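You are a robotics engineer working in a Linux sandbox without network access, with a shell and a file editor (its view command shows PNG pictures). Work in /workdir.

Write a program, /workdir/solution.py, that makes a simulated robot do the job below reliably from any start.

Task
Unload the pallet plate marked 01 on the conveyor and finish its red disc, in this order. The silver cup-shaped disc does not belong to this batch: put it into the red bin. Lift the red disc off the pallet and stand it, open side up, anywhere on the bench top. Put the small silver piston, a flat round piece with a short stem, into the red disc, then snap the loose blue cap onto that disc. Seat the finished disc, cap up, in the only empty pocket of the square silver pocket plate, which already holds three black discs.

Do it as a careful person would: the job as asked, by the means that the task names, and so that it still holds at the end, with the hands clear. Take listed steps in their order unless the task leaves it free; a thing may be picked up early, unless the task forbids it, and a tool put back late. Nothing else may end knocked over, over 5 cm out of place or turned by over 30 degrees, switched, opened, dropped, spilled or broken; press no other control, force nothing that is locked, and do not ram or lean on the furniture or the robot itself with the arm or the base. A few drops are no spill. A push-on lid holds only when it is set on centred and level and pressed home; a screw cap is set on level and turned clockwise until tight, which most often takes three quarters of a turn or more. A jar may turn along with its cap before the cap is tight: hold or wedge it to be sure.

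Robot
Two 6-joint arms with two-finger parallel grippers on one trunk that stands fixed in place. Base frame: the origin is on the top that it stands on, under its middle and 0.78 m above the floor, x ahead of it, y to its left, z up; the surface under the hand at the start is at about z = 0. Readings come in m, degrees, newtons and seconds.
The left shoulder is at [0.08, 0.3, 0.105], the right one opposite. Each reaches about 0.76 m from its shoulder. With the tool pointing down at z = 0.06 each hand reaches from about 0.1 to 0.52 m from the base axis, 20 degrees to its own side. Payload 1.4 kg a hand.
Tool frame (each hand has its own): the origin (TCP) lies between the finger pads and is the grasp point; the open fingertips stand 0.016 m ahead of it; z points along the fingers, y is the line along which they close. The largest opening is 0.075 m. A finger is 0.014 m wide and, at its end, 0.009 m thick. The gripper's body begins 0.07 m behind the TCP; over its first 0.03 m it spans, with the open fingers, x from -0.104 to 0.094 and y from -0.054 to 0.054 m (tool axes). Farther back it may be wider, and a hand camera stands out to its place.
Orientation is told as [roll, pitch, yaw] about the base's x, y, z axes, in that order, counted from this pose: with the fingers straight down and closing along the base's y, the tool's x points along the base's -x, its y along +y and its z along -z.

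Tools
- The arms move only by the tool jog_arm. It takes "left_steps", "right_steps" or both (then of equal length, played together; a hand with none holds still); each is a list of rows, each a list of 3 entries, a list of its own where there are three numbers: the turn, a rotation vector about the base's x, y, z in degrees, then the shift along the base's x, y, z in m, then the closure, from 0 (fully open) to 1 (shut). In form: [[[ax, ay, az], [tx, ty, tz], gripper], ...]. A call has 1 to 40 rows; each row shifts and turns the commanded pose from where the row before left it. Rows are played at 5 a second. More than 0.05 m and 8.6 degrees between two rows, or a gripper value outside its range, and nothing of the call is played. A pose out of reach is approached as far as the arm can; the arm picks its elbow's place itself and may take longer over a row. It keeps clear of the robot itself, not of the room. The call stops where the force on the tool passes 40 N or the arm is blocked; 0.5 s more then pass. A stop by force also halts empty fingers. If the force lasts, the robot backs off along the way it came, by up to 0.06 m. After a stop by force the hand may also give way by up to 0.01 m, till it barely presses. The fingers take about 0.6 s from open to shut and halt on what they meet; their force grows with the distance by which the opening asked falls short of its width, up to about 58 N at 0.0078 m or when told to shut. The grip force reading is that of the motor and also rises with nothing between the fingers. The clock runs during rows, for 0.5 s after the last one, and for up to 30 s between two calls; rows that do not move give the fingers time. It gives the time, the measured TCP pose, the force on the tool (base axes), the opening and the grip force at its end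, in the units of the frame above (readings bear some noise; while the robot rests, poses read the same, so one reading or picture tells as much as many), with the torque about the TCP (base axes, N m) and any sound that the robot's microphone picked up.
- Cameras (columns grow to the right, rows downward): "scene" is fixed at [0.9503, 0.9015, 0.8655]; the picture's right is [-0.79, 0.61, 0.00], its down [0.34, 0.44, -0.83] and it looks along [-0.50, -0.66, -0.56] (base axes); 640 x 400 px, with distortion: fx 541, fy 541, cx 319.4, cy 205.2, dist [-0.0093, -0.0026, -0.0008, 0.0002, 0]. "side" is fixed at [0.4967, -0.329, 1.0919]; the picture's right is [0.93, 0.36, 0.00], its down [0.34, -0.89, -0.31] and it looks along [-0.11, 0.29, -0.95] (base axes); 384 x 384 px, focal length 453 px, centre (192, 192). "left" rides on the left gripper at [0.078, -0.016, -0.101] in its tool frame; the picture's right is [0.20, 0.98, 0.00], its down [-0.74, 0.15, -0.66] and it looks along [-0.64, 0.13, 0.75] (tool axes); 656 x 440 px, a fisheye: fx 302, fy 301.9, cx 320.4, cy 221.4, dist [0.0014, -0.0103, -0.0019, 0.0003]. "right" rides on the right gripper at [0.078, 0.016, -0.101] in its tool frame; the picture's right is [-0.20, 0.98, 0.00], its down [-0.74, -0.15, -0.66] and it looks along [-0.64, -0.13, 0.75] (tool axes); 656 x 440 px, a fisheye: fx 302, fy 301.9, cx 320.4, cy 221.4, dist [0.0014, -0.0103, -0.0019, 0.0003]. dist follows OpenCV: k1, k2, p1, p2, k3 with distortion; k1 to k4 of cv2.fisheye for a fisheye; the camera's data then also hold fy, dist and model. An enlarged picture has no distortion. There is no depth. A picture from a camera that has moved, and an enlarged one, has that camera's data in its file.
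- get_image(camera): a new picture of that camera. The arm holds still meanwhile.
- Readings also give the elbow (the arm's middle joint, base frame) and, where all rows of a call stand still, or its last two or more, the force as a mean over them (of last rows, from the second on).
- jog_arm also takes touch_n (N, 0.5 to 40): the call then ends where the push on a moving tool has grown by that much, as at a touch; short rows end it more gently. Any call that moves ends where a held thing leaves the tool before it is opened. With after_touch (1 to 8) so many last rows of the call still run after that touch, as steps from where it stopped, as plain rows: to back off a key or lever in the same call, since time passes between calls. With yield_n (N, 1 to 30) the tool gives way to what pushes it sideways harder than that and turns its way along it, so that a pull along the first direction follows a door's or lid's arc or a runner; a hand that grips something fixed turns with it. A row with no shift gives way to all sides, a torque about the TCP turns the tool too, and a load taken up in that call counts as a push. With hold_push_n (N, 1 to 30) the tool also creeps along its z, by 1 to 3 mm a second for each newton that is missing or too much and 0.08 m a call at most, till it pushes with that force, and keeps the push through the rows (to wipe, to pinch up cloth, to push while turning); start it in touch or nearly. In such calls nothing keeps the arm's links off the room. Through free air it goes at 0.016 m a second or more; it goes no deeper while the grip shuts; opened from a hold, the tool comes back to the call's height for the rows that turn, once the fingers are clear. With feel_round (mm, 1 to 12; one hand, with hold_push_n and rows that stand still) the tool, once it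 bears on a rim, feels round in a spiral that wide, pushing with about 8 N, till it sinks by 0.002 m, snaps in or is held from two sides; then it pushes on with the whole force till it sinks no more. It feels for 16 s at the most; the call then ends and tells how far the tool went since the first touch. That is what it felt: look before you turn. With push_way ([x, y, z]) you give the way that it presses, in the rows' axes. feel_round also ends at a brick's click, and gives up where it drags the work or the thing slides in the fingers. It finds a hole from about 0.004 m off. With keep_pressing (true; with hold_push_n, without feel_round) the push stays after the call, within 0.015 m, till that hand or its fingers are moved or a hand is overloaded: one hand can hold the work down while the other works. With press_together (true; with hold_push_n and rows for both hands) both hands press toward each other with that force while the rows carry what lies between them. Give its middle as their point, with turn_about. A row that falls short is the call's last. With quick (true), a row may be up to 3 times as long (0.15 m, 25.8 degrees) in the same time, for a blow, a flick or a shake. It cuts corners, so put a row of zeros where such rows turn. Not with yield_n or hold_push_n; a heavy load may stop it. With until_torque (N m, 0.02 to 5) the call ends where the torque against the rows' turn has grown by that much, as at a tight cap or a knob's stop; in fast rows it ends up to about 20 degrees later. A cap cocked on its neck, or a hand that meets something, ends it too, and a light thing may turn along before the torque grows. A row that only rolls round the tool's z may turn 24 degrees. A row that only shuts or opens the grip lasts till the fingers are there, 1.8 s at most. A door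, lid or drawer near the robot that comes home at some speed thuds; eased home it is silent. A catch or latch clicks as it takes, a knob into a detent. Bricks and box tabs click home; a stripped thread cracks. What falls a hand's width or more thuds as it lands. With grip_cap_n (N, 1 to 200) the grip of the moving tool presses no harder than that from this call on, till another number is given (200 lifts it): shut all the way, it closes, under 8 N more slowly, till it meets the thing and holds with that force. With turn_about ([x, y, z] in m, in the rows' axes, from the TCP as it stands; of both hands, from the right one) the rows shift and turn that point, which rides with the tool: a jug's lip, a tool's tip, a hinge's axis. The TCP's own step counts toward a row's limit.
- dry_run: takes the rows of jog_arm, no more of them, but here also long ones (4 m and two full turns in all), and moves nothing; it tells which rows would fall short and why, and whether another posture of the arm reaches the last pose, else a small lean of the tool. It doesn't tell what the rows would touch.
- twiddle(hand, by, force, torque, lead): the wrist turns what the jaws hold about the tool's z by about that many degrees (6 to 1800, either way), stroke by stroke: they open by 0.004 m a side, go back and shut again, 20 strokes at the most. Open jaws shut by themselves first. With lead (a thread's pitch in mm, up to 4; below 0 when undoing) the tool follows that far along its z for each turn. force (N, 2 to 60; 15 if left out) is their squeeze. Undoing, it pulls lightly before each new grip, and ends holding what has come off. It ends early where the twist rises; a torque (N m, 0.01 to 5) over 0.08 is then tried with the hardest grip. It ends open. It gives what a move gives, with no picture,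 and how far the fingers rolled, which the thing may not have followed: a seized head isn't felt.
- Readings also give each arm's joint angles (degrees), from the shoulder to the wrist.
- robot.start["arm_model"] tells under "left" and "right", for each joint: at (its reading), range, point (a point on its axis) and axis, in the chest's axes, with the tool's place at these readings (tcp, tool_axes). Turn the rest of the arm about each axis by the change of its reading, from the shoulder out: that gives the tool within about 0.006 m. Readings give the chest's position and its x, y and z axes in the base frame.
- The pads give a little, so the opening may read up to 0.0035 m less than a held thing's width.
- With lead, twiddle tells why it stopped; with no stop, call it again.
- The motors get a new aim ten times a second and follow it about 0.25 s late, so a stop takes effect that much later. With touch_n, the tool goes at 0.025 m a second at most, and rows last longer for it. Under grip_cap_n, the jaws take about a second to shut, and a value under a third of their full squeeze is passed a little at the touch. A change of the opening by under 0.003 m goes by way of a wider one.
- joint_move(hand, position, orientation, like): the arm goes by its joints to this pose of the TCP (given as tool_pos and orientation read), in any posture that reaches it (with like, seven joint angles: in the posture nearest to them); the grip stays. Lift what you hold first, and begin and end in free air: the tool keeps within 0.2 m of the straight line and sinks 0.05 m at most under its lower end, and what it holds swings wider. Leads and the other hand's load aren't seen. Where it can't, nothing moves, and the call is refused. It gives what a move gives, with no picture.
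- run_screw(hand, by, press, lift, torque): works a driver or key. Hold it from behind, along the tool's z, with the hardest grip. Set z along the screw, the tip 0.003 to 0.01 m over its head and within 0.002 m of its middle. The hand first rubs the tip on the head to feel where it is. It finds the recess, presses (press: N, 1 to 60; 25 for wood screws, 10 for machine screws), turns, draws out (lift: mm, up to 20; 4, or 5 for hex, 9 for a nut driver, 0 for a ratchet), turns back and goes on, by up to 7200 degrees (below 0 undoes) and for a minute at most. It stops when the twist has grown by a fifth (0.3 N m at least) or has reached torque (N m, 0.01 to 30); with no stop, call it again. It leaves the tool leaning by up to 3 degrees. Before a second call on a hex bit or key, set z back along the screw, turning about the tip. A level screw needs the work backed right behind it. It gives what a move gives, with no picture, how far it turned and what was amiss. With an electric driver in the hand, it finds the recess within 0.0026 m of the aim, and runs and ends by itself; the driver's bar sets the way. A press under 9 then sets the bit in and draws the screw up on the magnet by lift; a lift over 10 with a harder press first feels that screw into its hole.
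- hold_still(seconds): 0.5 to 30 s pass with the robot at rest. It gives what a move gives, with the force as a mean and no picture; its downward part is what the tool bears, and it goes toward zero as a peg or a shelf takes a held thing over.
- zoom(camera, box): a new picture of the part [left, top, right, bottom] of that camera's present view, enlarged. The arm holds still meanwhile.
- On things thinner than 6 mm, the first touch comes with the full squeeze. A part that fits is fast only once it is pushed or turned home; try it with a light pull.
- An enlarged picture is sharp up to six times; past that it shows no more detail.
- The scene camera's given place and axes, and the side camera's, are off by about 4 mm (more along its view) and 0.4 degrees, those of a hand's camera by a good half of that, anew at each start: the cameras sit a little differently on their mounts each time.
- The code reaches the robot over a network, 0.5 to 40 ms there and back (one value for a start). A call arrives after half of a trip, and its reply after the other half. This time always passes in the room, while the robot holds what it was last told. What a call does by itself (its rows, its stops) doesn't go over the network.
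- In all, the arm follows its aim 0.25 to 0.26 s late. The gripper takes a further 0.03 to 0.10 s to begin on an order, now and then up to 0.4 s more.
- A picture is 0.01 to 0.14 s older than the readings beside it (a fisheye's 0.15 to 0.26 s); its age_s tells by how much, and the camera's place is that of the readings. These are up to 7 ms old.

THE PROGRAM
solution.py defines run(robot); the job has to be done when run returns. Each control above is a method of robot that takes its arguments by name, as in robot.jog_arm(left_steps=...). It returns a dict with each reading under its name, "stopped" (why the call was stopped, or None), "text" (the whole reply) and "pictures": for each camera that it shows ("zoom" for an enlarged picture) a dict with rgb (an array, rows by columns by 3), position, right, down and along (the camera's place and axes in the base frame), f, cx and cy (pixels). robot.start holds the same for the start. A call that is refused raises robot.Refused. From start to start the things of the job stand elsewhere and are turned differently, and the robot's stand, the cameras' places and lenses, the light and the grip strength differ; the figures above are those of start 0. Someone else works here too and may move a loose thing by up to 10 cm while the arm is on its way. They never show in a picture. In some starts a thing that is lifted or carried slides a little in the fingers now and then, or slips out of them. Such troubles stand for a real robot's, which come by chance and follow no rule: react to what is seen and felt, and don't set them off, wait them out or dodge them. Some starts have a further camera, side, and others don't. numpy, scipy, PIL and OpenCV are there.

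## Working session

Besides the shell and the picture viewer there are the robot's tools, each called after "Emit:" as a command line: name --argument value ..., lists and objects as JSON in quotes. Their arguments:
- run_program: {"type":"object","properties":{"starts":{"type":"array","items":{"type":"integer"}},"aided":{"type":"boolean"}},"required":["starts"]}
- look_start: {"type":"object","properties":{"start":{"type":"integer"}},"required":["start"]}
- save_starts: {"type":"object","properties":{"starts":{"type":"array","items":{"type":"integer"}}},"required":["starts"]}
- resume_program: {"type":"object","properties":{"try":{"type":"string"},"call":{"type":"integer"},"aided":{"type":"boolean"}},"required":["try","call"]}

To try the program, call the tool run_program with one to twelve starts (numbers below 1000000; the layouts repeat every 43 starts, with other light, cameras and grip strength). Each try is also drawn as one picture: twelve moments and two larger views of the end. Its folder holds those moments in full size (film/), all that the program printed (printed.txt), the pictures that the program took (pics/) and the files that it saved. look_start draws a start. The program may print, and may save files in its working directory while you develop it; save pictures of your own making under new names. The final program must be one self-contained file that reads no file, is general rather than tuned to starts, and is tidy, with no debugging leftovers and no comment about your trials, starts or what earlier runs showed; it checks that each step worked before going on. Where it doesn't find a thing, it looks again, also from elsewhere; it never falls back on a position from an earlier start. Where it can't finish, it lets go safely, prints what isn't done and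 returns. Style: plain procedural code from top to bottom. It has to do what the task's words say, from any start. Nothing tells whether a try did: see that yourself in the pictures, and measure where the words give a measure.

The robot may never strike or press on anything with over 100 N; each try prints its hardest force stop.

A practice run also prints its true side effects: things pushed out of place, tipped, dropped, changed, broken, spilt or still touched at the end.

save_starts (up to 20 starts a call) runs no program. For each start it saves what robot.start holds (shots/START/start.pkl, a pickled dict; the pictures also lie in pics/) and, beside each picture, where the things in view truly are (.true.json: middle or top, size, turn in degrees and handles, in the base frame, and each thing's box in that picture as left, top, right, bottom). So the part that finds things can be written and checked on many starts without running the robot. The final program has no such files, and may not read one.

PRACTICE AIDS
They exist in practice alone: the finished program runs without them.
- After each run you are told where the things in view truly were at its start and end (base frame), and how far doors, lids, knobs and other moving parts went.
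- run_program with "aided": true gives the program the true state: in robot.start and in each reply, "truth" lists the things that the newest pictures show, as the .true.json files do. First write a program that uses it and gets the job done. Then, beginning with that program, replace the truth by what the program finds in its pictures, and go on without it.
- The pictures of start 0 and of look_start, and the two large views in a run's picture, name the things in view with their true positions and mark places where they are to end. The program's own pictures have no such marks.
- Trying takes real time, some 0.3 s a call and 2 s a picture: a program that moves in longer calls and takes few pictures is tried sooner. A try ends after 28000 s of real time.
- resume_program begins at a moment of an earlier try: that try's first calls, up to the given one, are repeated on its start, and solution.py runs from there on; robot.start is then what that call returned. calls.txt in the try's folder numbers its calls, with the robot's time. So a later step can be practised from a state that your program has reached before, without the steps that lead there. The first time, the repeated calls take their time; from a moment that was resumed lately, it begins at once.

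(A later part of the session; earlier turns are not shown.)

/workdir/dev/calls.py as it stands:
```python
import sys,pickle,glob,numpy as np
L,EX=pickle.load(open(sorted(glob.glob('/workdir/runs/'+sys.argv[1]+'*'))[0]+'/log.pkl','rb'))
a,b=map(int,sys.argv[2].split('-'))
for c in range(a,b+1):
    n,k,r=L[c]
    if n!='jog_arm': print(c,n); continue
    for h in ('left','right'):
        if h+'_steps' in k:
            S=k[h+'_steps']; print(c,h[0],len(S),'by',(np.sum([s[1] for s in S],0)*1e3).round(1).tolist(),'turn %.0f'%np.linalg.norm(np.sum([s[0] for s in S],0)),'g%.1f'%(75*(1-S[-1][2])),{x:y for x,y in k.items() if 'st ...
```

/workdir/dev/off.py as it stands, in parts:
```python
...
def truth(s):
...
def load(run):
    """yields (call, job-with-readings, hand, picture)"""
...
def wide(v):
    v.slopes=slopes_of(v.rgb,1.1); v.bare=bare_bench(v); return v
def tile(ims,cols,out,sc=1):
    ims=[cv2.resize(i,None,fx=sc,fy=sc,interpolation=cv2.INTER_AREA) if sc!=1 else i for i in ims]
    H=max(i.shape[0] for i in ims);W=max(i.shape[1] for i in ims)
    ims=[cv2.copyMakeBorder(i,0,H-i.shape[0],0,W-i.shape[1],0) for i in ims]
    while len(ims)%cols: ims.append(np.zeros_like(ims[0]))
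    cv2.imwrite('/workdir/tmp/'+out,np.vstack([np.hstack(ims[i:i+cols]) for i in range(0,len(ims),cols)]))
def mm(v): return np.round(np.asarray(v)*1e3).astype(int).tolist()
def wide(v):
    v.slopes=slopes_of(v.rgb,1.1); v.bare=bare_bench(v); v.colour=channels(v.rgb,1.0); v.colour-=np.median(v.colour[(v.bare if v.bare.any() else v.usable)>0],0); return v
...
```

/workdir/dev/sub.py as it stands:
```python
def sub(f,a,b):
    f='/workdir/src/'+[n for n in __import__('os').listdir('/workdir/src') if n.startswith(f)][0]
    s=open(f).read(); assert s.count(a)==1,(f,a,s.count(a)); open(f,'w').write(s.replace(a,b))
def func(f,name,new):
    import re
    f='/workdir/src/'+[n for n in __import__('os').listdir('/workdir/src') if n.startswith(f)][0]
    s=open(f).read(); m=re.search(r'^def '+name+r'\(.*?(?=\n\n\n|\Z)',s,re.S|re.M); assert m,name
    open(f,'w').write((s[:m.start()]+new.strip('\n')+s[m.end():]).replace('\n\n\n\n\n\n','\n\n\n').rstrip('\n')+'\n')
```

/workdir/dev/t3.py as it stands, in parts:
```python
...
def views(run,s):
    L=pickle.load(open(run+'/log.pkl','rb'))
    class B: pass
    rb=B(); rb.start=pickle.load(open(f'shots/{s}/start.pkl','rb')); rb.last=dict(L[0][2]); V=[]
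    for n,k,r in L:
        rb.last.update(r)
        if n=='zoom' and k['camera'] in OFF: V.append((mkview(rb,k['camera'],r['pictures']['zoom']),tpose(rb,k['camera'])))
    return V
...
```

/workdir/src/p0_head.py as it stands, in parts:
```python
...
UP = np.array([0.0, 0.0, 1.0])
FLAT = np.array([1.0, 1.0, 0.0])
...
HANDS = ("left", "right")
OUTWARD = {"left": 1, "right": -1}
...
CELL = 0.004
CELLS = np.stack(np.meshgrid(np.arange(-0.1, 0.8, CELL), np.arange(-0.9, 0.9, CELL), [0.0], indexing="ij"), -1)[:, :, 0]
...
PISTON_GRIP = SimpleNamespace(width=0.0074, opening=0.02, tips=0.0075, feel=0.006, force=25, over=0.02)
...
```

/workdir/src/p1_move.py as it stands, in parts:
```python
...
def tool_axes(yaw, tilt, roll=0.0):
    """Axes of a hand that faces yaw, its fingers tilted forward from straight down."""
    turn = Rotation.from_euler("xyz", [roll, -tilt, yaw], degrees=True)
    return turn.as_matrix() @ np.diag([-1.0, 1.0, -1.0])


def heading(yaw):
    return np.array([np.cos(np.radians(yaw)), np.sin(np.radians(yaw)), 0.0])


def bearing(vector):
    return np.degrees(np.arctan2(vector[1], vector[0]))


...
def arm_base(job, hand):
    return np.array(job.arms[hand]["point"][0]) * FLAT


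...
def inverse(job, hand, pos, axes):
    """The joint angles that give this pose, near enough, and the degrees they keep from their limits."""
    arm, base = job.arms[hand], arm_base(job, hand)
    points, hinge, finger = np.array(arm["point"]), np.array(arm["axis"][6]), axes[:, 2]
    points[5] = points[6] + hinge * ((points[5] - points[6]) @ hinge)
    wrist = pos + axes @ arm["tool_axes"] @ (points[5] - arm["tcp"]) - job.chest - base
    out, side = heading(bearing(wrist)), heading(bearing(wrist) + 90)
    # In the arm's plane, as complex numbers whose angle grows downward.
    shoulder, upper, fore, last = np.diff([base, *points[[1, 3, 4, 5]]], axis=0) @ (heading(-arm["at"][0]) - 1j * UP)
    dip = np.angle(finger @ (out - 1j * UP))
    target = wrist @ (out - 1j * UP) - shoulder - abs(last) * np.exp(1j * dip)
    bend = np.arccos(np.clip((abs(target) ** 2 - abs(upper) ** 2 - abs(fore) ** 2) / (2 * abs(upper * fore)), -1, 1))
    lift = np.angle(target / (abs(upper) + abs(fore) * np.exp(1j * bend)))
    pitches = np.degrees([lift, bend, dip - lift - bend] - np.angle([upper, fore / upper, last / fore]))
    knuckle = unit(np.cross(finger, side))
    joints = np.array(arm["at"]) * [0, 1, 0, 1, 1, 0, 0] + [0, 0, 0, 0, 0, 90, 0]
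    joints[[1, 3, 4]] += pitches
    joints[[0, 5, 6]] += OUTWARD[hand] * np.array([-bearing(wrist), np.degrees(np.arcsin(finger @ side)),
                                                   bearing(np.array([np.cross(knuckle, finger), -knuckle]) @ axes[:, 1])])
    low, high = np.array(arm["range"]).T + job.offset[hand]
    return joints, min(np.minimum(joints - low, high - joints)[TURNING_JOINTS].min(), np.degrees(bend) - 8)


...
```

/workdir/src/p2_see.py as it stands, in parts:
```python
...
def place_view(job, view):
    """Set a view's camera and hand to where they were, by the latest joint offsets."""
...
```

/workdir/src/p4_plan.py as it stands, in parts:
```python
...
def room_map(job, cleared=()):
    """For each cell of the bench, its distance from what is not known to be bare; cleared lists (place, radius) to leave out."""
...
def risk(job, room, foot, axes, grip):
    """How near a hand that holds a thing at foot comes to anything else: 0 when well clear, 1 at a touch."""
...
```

```bash
cd /workdir; python - <<'E'
exec(open('dev/off.py').read())
np.set_printoptions(precision=4,suppress=True,linewidth=150)
for s in (0,27):
    st=pickle.load(open(f'shots/{s}/start.pkl','rb'))
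    a=st['arm_model']['right']
    print(s,st['right_tool_pos'],st['right_orientation'])
    for k in a: print(k,a[k])
import collections
c=collections.Counter()
for s in range(43):
    st=pickle.load(open(f'shots/{s}/start.pkl','rb'))
    if max(abs(st[h+'_joint angles'][0]) for h in HANDS)>3 or min(st[h+'_tool_pos'][2] for h in HANDS)<0.1 or max(st[h+'_tool_pos'][2] for h in HANDS)>0.15: print(s,st['left_tool_pos'],st['right_tool_pos'])
E
```

```text
0 [0.3989, -0.2979, 0.131] [0.2, -0.3, -0.2]
at [0.2, 24.85, 0.0, 72.8, 82.08, 89.79, 0.41]
range [[-148.0, 173.0], [-88.0, 118.0], [0.0, 0.0], [2.0, 175.0], [-88.0, 88.0], [2.0, 178.0], [-118.0, 118.0]]
point [[0.06, -0.3, -0.0409], [0.08, -0.2999, 0.0], [0.08, -0.2999, 0.0], [0.1909, -0.2995, 0.2396], [0.4417, -0.2987, 0.2665], [0.4816, -0.2986, 0.1927], [0.4423, -0.2986, 0.1572]]
axis [[0.0, 0.0, 1.0], [-0.0034, 1.0, 0.0], [0.0, 0.0, 0.0], [-0.0034, 1.0, 0.0], [-0.0034, 1.0, 0.0], [-1.0, -0.0034, -0.0049], [0.0049, 0.0038, -1.0]]
slides [False, False, False, False, False, False, False]
tcp [0.3989, -0.2979, 0.026]
tool_axes [[-1.0, 0.0037, -0.0048], [0.0037, 1.0, 0.0038], [0.0049, 0.0038, -1.0]]
27 [0.159, -0.5393, 0.1309] [-0.4, 0.2, -0.3]
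at [-58.97, 1.23, 0.0, 102.03, 76.45, 90.36, -58.67]
range [[-148.0, 173.0], [-88.0, 118.0], [0.0, 0.0], [2.0, 175.0], [-88.0, 88.0], [2.0, 178.0], [-118.0, 118.0]]
point [[0.06, -0.3, -0.0409], [0.0703, -0.3171, 0.0], [0.0703, -0.3171, 0.0], [0.0732, -0.322, 0.264], [0.2033, -0.5381, 0.2662], [0.2238, -0.5723, 0.1924], [0.2033, -0.5387, 0.1569]]
axis [[0.0, 0.0, 1.0], [0.8569, 0.5155, 0.0], [0.0, 0.0, 0.0], [0.8569, 0.5155, 0.0], [0.8569, 0.5155, 0.0], [-0.5155, 0.8569, -0.005], [-0.0028, -0.0075, -1.0]]
slides [False, False, False, False, False, False, False]
tcp [0.159, -0.5394, 0.026]
tool_axes [[-1.0, 0.0052, 0.0027], [0.0052, 1.0, -0.0075], [-0.0028, -0.0075, -1.0]]
27 [0.397, 0.2983, 0.132] [0.159, -0.5393, 0.1309]
```

```bash
cd /workdir; cat > tmp/e.py <<'E'
exec(open('/workdir/dev/sub.py').read())
sub('p1','(heading(-arm["at"][0]) - 1j * UP)','(heading(-OUTWARD[hand] * arm["at"][0]) - 1j * UP)')
E
python tmp/e.py; python dev/t8.py; cat > dev/t8.py <<'E'
exec(open('dev/off.py').read())
job,V,L,EX=load('runs/024_start3')
job.offset['left'][:]=[0.0, 0.2, 0.0, 0.2, -1.8, 0.8, -0.0]
job.views=[place_view(job,wide(v)) for v in V if v.fisheye is not None and v.call<=70]
foot=np.array([.4209,.2059,0])
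room=room_map(job,[(foot,.021)])
i,j=((foot-CELLS[0,0])[:2]/CELL).astype(int)
m=room[i-30:i+30,j-30:j+30][::-1,::-1]
im=np.dstack([np.clip(128+m*3000,0,255)]*3).astype(np.uint8); im[m<0,2]=255
im=cv2.resize(im,None,fx=7,fy=7,interpolation=cv2.INTER_NEAREST)
v=job.views[-1]; a=v.rgb[:,:,::-1].copy(); a[v.bare>0]=a[v.bare>0]*[1,1,0.6]
tile([im,a[::-1,::-1].copy(),V[[x.call for x in V].index(81)].rgb[::-1,::-1,::-1].copy()],3,'a.png',0.8)
arm=foot-arm_base(job,'left')
for tilt in (0,5,10,15,25,40):
    print(tilt,[round(risk(job,room,foot,tool_axes(bearing(arm)+tw,tilt),PISTON_GRIP),1) for tw in range(-105,106,15)])
E
python dev/t8.py | sed 's/np.float64//g'
```

```text
0 [([0, 25, 0, 76, 79, 90, 0], (0, 0)), ([0, 25, 0, 73, 82, 90, 0], (0, 0))]
27 [([0, 25, 0, 73, 83, 90, 1], (0, 0)), ([-59, 1, 0, 102, 76, 90, -59], (0, 0))]
0 [(1.8), (1.8), (1.8), (2.6), (2.2), (2.7), (2.7), (2.8), (2.8), (3.7), (3.9), (4.2), (4.9), (5.0), (4.6)]
5 [(1.8), (1.8), (2.2), (2.6), (2.8), (2.8), (2.8), (2.9), (3.5), (3.5), (3.8), (4.1), (3.9), (4.1), (4.6)]
10 [(1.8), (2.6), (2.6), (2.2), (2.9), (2.9), (2.9), (2.7), (3.5), (3.5), (3.6), (3.8), (3.8), (3.8), (3.7)]
15 [(2.6), (2.8), (2.6), (2.9), (3.1), (3.1), (3.1), (2.9), (2.7), (2.2), (3.3), (2.8), (2.8), (2.8), (2.8)]
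25 [(3.1), (2.9), (3.6), (3.6), (3.8), (3.7), (3.5), (2.9), (1.9), (1.9), (1.9), (1.9), (2.2), (1.9), (1.9)]
40 [(6.8), (6.8), (6.6), (5.5), (5.2), (5.1), (3.7), (2.8), (1.9), (1.8), (1.8), (0.6), (0.6), (0.6), (0.6)]
```

View /workdir/tmp/a.png

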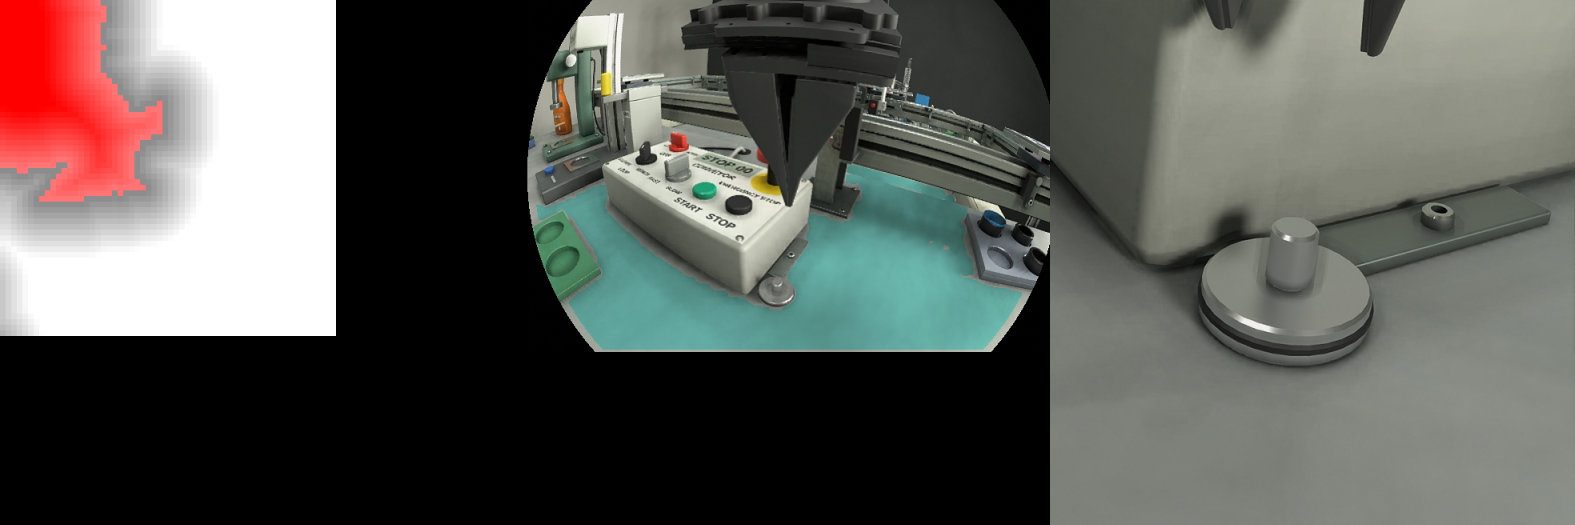

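```bash
cd /workdir; python dev/sum.py 024; python dev/sum.py 022; grep -n "sunk\|opened\|TRUE\|force on the tool passed" runs/024_start1/out.txt | cut -c1-200 | head -12; python - <<'E'
exec(open('dev/off.py').read())
import collections
c=collections.Counter()
for s in range(43):
    t=truth(s); mid=(t['red']+t['silver'])/2*FLAT; seen={}
    for f in glob.glob(f'shots/{s}/pics/*.true.json'):
        for x in json.load(open(f))['things']:
            if x['name'] in('conveyor start button','emergency stop','disc tray','main switch'): seen[x['name']]=tuple(mm(np.array(x['centre'])-mid))
    c.update(seen.items())
print(c)
E
```

```text
024_start0 14:DISCARD 38:risk1.0 45:STAND down 72:INSERT tip10 137:SNAP cap5.5F pressT 178:SEAT pk[0.2,0.3,-1.1] | 211 calls 674s
024_start1 12:DISCARD 37:risk1.0 44:STAND down 69:INSERT tip7 98:STOP(the force on the tool passed i) 106:SNAP 108:risk1.2 113:risk4.3 114:risk2.0 down cap6.1F pressT 194:SEAT 202:risk1.0 207:risk1.0 217:risk0.9 226:STOP(the force on the tool passed i) 229:STOP(the force on the tool passed i) pk[13.7,-4.2,37.7] pk[-1.0,-3.1,11.3] pk[0.7,0.1,-0.7] | 258 calls 799s
024_start20 13:DISCARD 33:thud 33:LOST-silver 33:DISCARD 64:STAND 79:LOST-red 79:STAND 88:INSERT 99:INSERT tip9 166:SNAP cap6.0T 207:SEAT down 248:SEAT down 285:SEAT pk[0.2,0.1,5.0] down | 339 calls 1127s
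024_start27 31:DISCARD 31:DISCARD 31:DISCARD | 33 calls 113s
024_start3 10:DISCARD 36:risk0.8 43:STAND 55:thud 55:LOST-red 55:STAND 65:INSERT 73:risk2.2 78:risk1.0 82:STOP(the force on the tool passed i) 83:STOP(the force on the tool passed i) 84:STOP(the force on the tool passed i) 85:STOP(the force on the tool passed i) 86:STOP(the force on the tool passed i) 87:STOP(the force on the tool passed i) 97:missed 100:INSERT 107:risk2.2 112:risk1.0 116:STOP(the force on the tool passed i) 117:STOP(the force on the tool passed i) 118:STOP(the force on the tool passed i) 119:STOP(the force on the tool passed i) 120:STOP(the force on the tool passed i) 121:STOP(the force on the tool passed i) 131:missed 134:INSERT 141:risk2.2 165:missed | 169 calls 462s
024_start36 11:DISCARD 36:risk1.0 43:STAND down 66:INSERT tip9 108:SNAP 110:risk0.9 down 146:SNAP cap3.4F pressT 195:SEAT 200:risk1.1 202:risk1.3 208:risk1.3 218:risk1.3 pk[2.1,-1.1,-0.8] | 236 calls 752s
022_start0 14:DISCARD 38:risk0.9 45:STAND down 70:INSERT 88:missed 91:INSERT tip9 134:SNAP down 176:SNAP cap5.4F pressT 221:SEAT down 266:SEAT pk[-0.8,-1.5,3.3] pk[-0.9,-1.5,5.5] pk[-0.8,-0.3,10.7] pk[-1.7,-1.5,3.3] down 340:SEAT pk[-0.7,-0.5,4.0] pk[-1.3,-0.7,3.6] pk[0.7,-0.1,11.3] pk[-0.3,-0.4,9.0] down | 413 calls 1116s
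022_start12 10:DISCARD 31:risk1.1 41:STAND down 62:INSERT tip0 tip0 fee2 tip-0 tip7 154:SNAP cap6.0F pressT 191:SEAT 250:SEAT 314:SEAT | 379 calls 1253s
022_start28 10:DISCARD 31:thud 31:LOST-silver 31:DISCARD 45:risk1.5 92:DISCARD 104:risk1.3 | 202 calls 959s
022_start5 17:DISCARD 41:risk0.8 48:STAND down 72:INSERT tip8 116:SNAP 132:missed 135:SNAP cap3.9F pressT 183:SEAT pk[0.3,-0.2,-2.6] | 220 calls 581s
81:96 tip_piston_in sunk 7.14
82:96    TRUE [('disc', [0.469, -0.171, 0.016], 0), ('disc', [0.278, -0.017, 0.012], 0), ('piston', [0.278, -0.017, 0.025], 1)]
83:97 opened 0.011
84:98       # stops so far: 1, the hardest at 40 N | stopped in row 4 (left hand): the force on the tool passed its limit at 40 N (the readings are from after the stop); the commanded pose is now the 
96:106    TRUE [('disc', [0.469, -0.171, 0.016], 0), ('disc', [0.279, -0.016, 0.013], 0), ('piston', [0.279, -0.016, 0.013], 0)]
165:162    TRUE [('disc', [0.469, -0.171, 0.016], 0), ('disc', [0.279, -0.016, 0.013], 0), ('piston', [0.279, -0.016, 0.013], 0)]
199:183 cap sunk 6.112 False
200:183    TRUE [('piston', [0.279, -0.016, 0.013], 0), ('cap', [0.279, -0.016, 0.025], 1)]
210:190    TRUE [('piston', [0.277, -0.013, 0.013], 0), ('cap', [0.277, -0.013, 0.025], 0)]
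215:193    TRUE [('disc', [0.469, -0.171, 0.016], 0), ('disc', [0.277, -0.012, 0.013], 0), ('piston', [0.277, -0.012, 0.013], 0), ('cap', [0.277, -0.012, 0.025], 0)]
262:226       # stops so far: 2, the hardest at 42 N | stopped in row 2 (left hand): the force on the tool passed its limit at 42 N (the readings are from after the stop); the commanded pose is now th
265:229       # stops so far: 3, the hardest at 46 N | stopped in row 2 (left hand): the force on the tool passed its limit at 46 N (the readings are from after the stop); the commanded pose is now th
Counter({('conveyor start button', (-132, 390, 60)): 43, ('emergency stop', (-74, 351, 81)): 42, ('main switch', (-68, 505, 64)): 31, ('disc tray', (-299, 502, 8)): 18})
```

```bash
cd /workdir; python dev/calls.py 024_start1 91-101 | cut -c1-220; python dev/calls.py 024_start36 90-101 | cut -c1-220;  sed -n '/SNAP\|snap_cap/,$p' runs/024_start36/out.txt | cut -c1-170 | head -60; sed -n '/insert_piston/,/inside/p' runs/024_start20/out.txt | cut -c1-170 | head -20
```

```text
91 zoom
92 l 5 by [-0.2, 1.9, -29.2] turn 21 g0.0 {} [272.7, -11.6, 55.2] [-4.2, -29.3, -49.3] F [2.3, -3.0, 0.2] w6.4 29.6 
93 l 2 by [-2.3, 2.1, -4.9] turn 1 g0.0 {} [271.3, -9.3, 50.3] [-4.4, -30.1, -49.2] F [1.9, -2.4, 1.5] w6.4 29.3 
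94 l 9 by [-4.6, 6.5, 0.0] turn 0 g0.0 {} [266.6, -2.9, 49.9] [-4.3, -30.0, -49.3] F [1.8, -3.2, 0.3] w6.4 29.2 
95 l 10 by [-1.2, 1.6, -4.0] turn 20 g0.0 {'touch_n': 6} [271.1, -7.9, 44.9] [-2.3, -10.9, -50.3] F [-2.9, 3.6, 0.0] w6.4 29.9 
96 l 4 by [-0.0, -0.0, -2.1] turn 0 g0.0 {'touch_n': 6} [271.0, -8.0, 44.7] [-2.3, -10.8, -50.3] F [-3.2, 3.2, 2.3] w6.4 29.5 
97 l 5 by [0.0, 0.0, 0.0] turn 0 g12.0 {} [271.3, -8.1, 44.6] [-2.1, -10.6, -50.3] F [-2.3, 2.0, 3.1] w11.4 0.2 
98 l 5 by [0.0, 0.0, 0.0] turn 0 g8.4 {} [270.2, -8.9, 45.2] [-2.4, -10.9, -50.3] F [0.0, -0.4, 0.3] w13.5 0.1 stopped in row 4 (
99 l 6 by [-0.2, 0.3, 28.0] turn 0 g8.4 {} [270.8, -9.0, 71.4] [-2.5, -10.9, -50.3] F [-0.6, -0.6, -1.3] w9.4 0.0 
100 zoom
101 l 4 by [-1.7, 2.4, 38.9] turn 0 g8.4 {} [268.4, -5.7, 109.6] [-2.5, -10.7, -50.4] F [1.1, -0.4, -2.1] w9.4 0.3 
90 l 5 by [-14.8, -7.0, -26.1] turn 0 g0.0 {} [277.4, -1.2, 89.6] [2.7, -27.7, -52.4] F [0.4, -0.3, 1.1] w6.6 35.7 
91 l 2 by [-0.4, 1.3, -1.4] turn 0 g0.0 {} [276.8, 1.1, 86.5] [2.7, -27.4, -52.3] F [1.5, -3.6, 0.9] w6.6 35.7 
92 zoom
93 l 5 by [-5.8, 3.5, -18.5] turn 21 g0.0 {} [272.1, 4.5, 68.5] [2.3, -49.0, -51.6] F [1.9, -2.5, 0.2] w6.6 35.4 
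94 l 2 by [-0.7, 0.1, -0.3] turn 0 g0.0 {} [270.8, 4.3, 67.1] [2.6, -49.1, -51.9] F [2.3, -1.3, -0.2] w6.6 35.8 
95 l 2 by [-1.7, 2.7, -5.1] turn 0 g0.0 {} [268.6, 7.2, 61.8] [2.6, -49.0, -51.9] F [1.5, -2.0, 0.4] w6.6 36.0 
96 l 9 by [-4.9, 6.4, 0.0] turn 0 g0.0 {} [264.1, 12.2, 62.6] [2.6, -49.4, -52.0] F [2.3, -2.0, -0.8] w6.6 35.7 
97 l 10 by [-1.2, 1.6, -4.0] turn 20 g0.0 {'touch_n': 6} [270.4, 6.3, 58.9] [3.0, -29.6, -52.2] F [-2.0, 3.0, -1.7] w6.6 35.4 
98 l 10 by [0.1, -0.1, -8.7] turn 0 g0.0 {'touch_n': 6} [269.4, 7.4, 50.6] [3.0, -29.2, -52.2] F [0.3, -0.3, 1.6] w6.6 35.9 
99 l 5 by [0.0, 0.0, 0.0] turn 0 g12.0 {} [269.4, 7.2, 50.5] [3.1, -29.2, -52.3] F [-1.6, 2.4, 1.5] w11.2 0.0 
100 l 5 by [0.0, 0.0, 0.0] turn 0 g8.4 {} [269.3, 6.6, 50.6] [2.9, -29.4, -52.2] F [0.5, -0.6, 2.3] w8.8 0.0 
101 l 6 by [-0.3, 0.4, 28.2] turn 0 g8.4 {} [269.8, 6.2, 77.0] [2.9, -29.4, -52.2] F [0.2, 0.5, -1.4] w8.7 0.0 
108 ===== snap_cap
110       # right hand would fall short: row 13, 14, 15, 16 (row 13: the arm would meet the other arm; short by 0.026 m and 4.0 degrees; no clear posture reaches the last
110 plan right 25 [0, 0] 0.877 
113 confirm right cap [450.4, -132.0, 0.3] [(0.88, [431.0, -124.0, -4.0])]
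114    fit r cap 0.987 [430.2, -123.9, -2.6] ax [1.8, 0.6] d [-0.7, -0.1, 1.1] err [3, -4, -3] 0
114      -> [432.6, -123.1, -0.4] offset [0.0, -0.7, 0.0, 1.2, -1.6, -0.3, -3.7]
116 plan right 25 [0, 0] 0.235 
119    fit r cap 0.987 [432.4, -120.6, -0.9] ax [0.1, 0.3] d [-0.2, 2.5, -0.5] err [5, -1, -1] 0
119      -> [432.7, -120.0, -0.2] offset [0.0, -0.8, 0.0, 1.2, -1.7, -0.4, -3.7]
121       # stopped in row 16 (right hand): the force on the tool changed by as much as was asked; the commanded pose now lies on the row's line, as far along as the tool
121 touch at [-0.4, -1.2, 0.1]
125 gripped cap 0.039 [5.7, 0.0, 20.8]
128 plan right 25 [0] 0.135 
130 confirm right red disc [265.4, 10.9, 0.0] [(0.68, [294.0, 23.0, -13.0])]
131    fit r red disc 0.879 [284.3, 14.2, 2.9] ax [0.6, -0.7] d [-9.3, -8.4, 15.6] err [6, -1, 3] 0
131      -> [283.1, 12.3, 0.9] offset [0.0, -0.8, 0.0, 1.6, -1.7, -0.4, -3.7]
131 inside 0.942 0.695 0.067
131    TRUE [('disc', [0.508, -0.242, 0.016], 0), ('disc', [0.278, 0.015, 0.013], 0), ('piston', [0.278, 0.014, 0.013], 0)]
133    fit r held cap 1.0 [286.4, 11.9, 42.1] ax [-0.8, 0.8] d [1.6, -0.2, 0.1] err [5, -1, 1] 2
133    fit r red disc 0.961 [282.4, 12.2, 1.0] ax [0.6, 0.1] d [-0.8, -0.1, 0.1] err [4, -3, 1] 0
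133      -> [283.4, 12.2, 0.3] offset [0.0, -0.8, 0.0, 1.7, -1.9, -0.2, -3.7]
133 line up [3.9, -0.3, 41.1] lean 1.067
135    fit r held cap 1.0 [283.4, 12.0, 28.7] ax [-0.3, 0.9] d [-0.8, -0.9, 0.8] err [4, -1, 1] 1
135    fit r red disc 0.631 [282.7, 13.8, 1.7] ax [-5.3, -5.4] d [-0.6, 1.6, 1.3] err [5, -1, 2] 0
136 spot [236.0, -76.0, 0.0]
138 spot [236.0, -76.0, 0.0]
140    fit r held cap 1.0 [236.3, -78.4, 84.0] ax [-0.2, 1.1] d [0.2, 0.2, -0.2] err [7, -2, -1] 1
142       # stopped in row 17 (right hand): the force on the tool changed by as much as was asked; the commanded pose now lies on the row's line, as far along as the tool
142 set down [235.6, -77.6, -1.1]
145    fit r cap 1.0 [235.1, -77.2, -1.0] ax [0.6, 0.1] d [-0.9, -1.2, -1.0] err [5, -2, -1] 0
145      -> [236.6, -76.3, -0.2] offset [0.0, -0.7, 0.0, 1.5, -2.0, -0.1, -3.7]
146 ===== snap_cap
148 plan right 15 [0, 0] 0.134 
150 confirm right cap [236.6, -76.3, -0.2] [(0.98, [238.0, -78.0, -1.0])]
151    fit r cap 1.0 [237.9, -77.6, -0.3] ax [1.0, -0.1] d [-0.3, 0.2, 0.2] err [8, -3, 0] 0
151      -> [239.8, -77.7, -0.0] offset [0.0, -0.8, 0.0, 1.5, -2.2, 0.3, -3.6]
153 plan right 15 [0, 0] 0.134 
156    fit r cap 1.0 [238.0, -77.4, -0.4] ax [0.2, 0.1] d [-1.9, 0.3, -0.4] err [8, -2, 0] 0
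156      -> [238.3, -77.1, -0.1] offset [0.0, -0.8, 0.0, 1.5, -2.3, 0.3, -3.6]
158       # stopped in row 14 (right hand): the force on the tool changed by as much as was asked; the commanded pose now lies on the row's line, as far along as the tool
158 touch at [-1.1, -0.0, 0.2]
162 gripped cap 0.038 [2.2, -0.0, 19.7]
165 plan right 15 [0] 0.077 
167 confirm right red disc [283.4, 12.2, 0.3] [(0.47, [299.0, 26.0, -24.0])]
168    fit r red disc 0.939 [287.0, 14.6, 2.3] ax [-1.1, -1.1] d [-12.1, -11.2, 26.5] err [9, 0, 2] 0
168      -> [284.9, 12.5, 0.4] offset [0.0, -0.5, 0.0, 1.4, -1.9, 0.2, -3.6]
168 inside 0.993 0.728 -0.005
168    TRUE [('disc', [0.508, -0.242, 0.016], 0), ('disc', [0.278, 0.015, 0.013], 0), ('piston', [0.278, 0.014, 0.013], 0)]
171    fit r held cap 1.0 [286.9, 12.2, 40.1] ax [-0.6, 0.6] d [1.4, -0.2, 0.1] err [7, -2, 0] 1
171    fit r red disc 0.938 [284.6, 11.7, 1.1] ax [0.0, 0.1] d [-0.4, -0.8, 0.7] err [7, -3, 1] 0
171      -> [284.7, 11.9, 0.3] offset [0.0, -0.4, 0.0, 1.4, -1.9, 0.2, -3.6]
171 line up [2.4, 0.6, 39.0] lean 0.562
173    fit r held cap 1.0 [285.1, 11.8, 28.9] ax [-0.3, 1.0] d [-0.5, -0.5, 0.8] err [6, -2, 0] 1
173    fit r red disc 0.783 [283.8, 12.2, 0.3] ax [0.2, -0.1] d [-0.9, 0.3, 0.0] err [6, -3, 0] 0
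173      -> [283.8, 12.1, 0.1] offset [0.0, -0.4, 0.0, 1.4, -1.9, 0.2, -3.6]
173 line up [1.4, -0.4, 28.5] lean 0.894
178    fit r held cap 1.0 [284.6, 12.5, 27.1] ax [-0.2, 0.2] d [0.1, 0.1, -0.2] err [7, -2, 0] 1
178    fit r red disc 0.783 [284.3, 11.9, 0.6] ax [0.0, 0.0] d [0.6, -0.2, 0.5] err [6, -3, 1] 0
178      -> [284.2, 11.7, 0.1] offset [0.0, -0.3, 0.0, 1.5, -1.9, 0.2, -3.6]
178 line up [0.2, 0.7, 26.6] lean 0.0
88 ===== insert_piston
90 plan right 20 [45, 0] 0.789 
92 confirm right piston [118.0, 122.1, -0.3] [(0.65, [112.0, 129.0, 0.0])]
93    fit r piston 0.83 [113.9, 129.8, 3.7] ax [-0.6, -0.9] d [1.5, 0.4, 3.7] err [-2, 8, 4] 0
93      -> [114.3, 129.3, 0.9] offset [0.0, 0.2, 0.0, -0.2, 0.1, -1.1, 0.5]
95 plan right 10 [0, 0] 0.199 
98    fit r piston 0.0 [114.3, 129.3, 0.9] ax [0.0, 0.0] d [0.0, 0.0, 0.0] err [-65, -58, 1] 0
99 ===== insert_piston
101 plan right 10 [0, 0] 0.199 
103 confirm right piston [114.3, 129.3, 0.9] [(0.29, [227.0, 82.0, 0.0])]
104    fit r piston 0.386 [180.6, 66.4, 55.9] ax [7.7, 6.3] d [-46.2, -15.4, 55.9] err [2, -121, 56] 0
105    fit r piston 0.0 [114.3, 129.3, 0.9] ax [0.0, 0.0] d [0.0, 0.0, 0.0] err [-65, -58, 1] 0
107 confirm left piston None [(0.55, [162.0, -305.0, 0.0]), (0.52, [84.0, -201.0, 0.0]), (0.51, [42.0, -200.0, 0.0])]
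108    fit l piston 0.0 [161.5, -305.1, 0.0] ax [0.0, 0.0] d [0.0, 0.0, 0.0] err [-17, -492, 0] 0
109    fit l piston 0.239 [88.3, -106.6, 70.9] ax [16.9, -0.1] d [4.1, 94.1, 70.9] err [-91, -294, 71] 0
110 confirm right piston None [(0.55, [536.0, -96.0, 0.0])]
111    fit r piston 0.273 [505.7, -117.7, 22.4] ax [11.0, -0.6] d [-30.3, -21.4, 22.4] err [327, -305, 22] 0
113 confirm left piston None [(0.52, [323.0, 651.0, 0.0]), (0.5, [303.0, -18.0, 0.0])]
114    fit l piston 0.443 [315.6, 622.2, 23.6] ax [-2.3, 5.3] d [-7.3, -29.0, 23.6] err [137, 435, 24] 0
115    fit l piston 0.216 [288.7, 25.1, 37.6] ax [-0.0, -7.2] d [-13.8, 43.4, 37.6] err [110, -162, 38] 0
```

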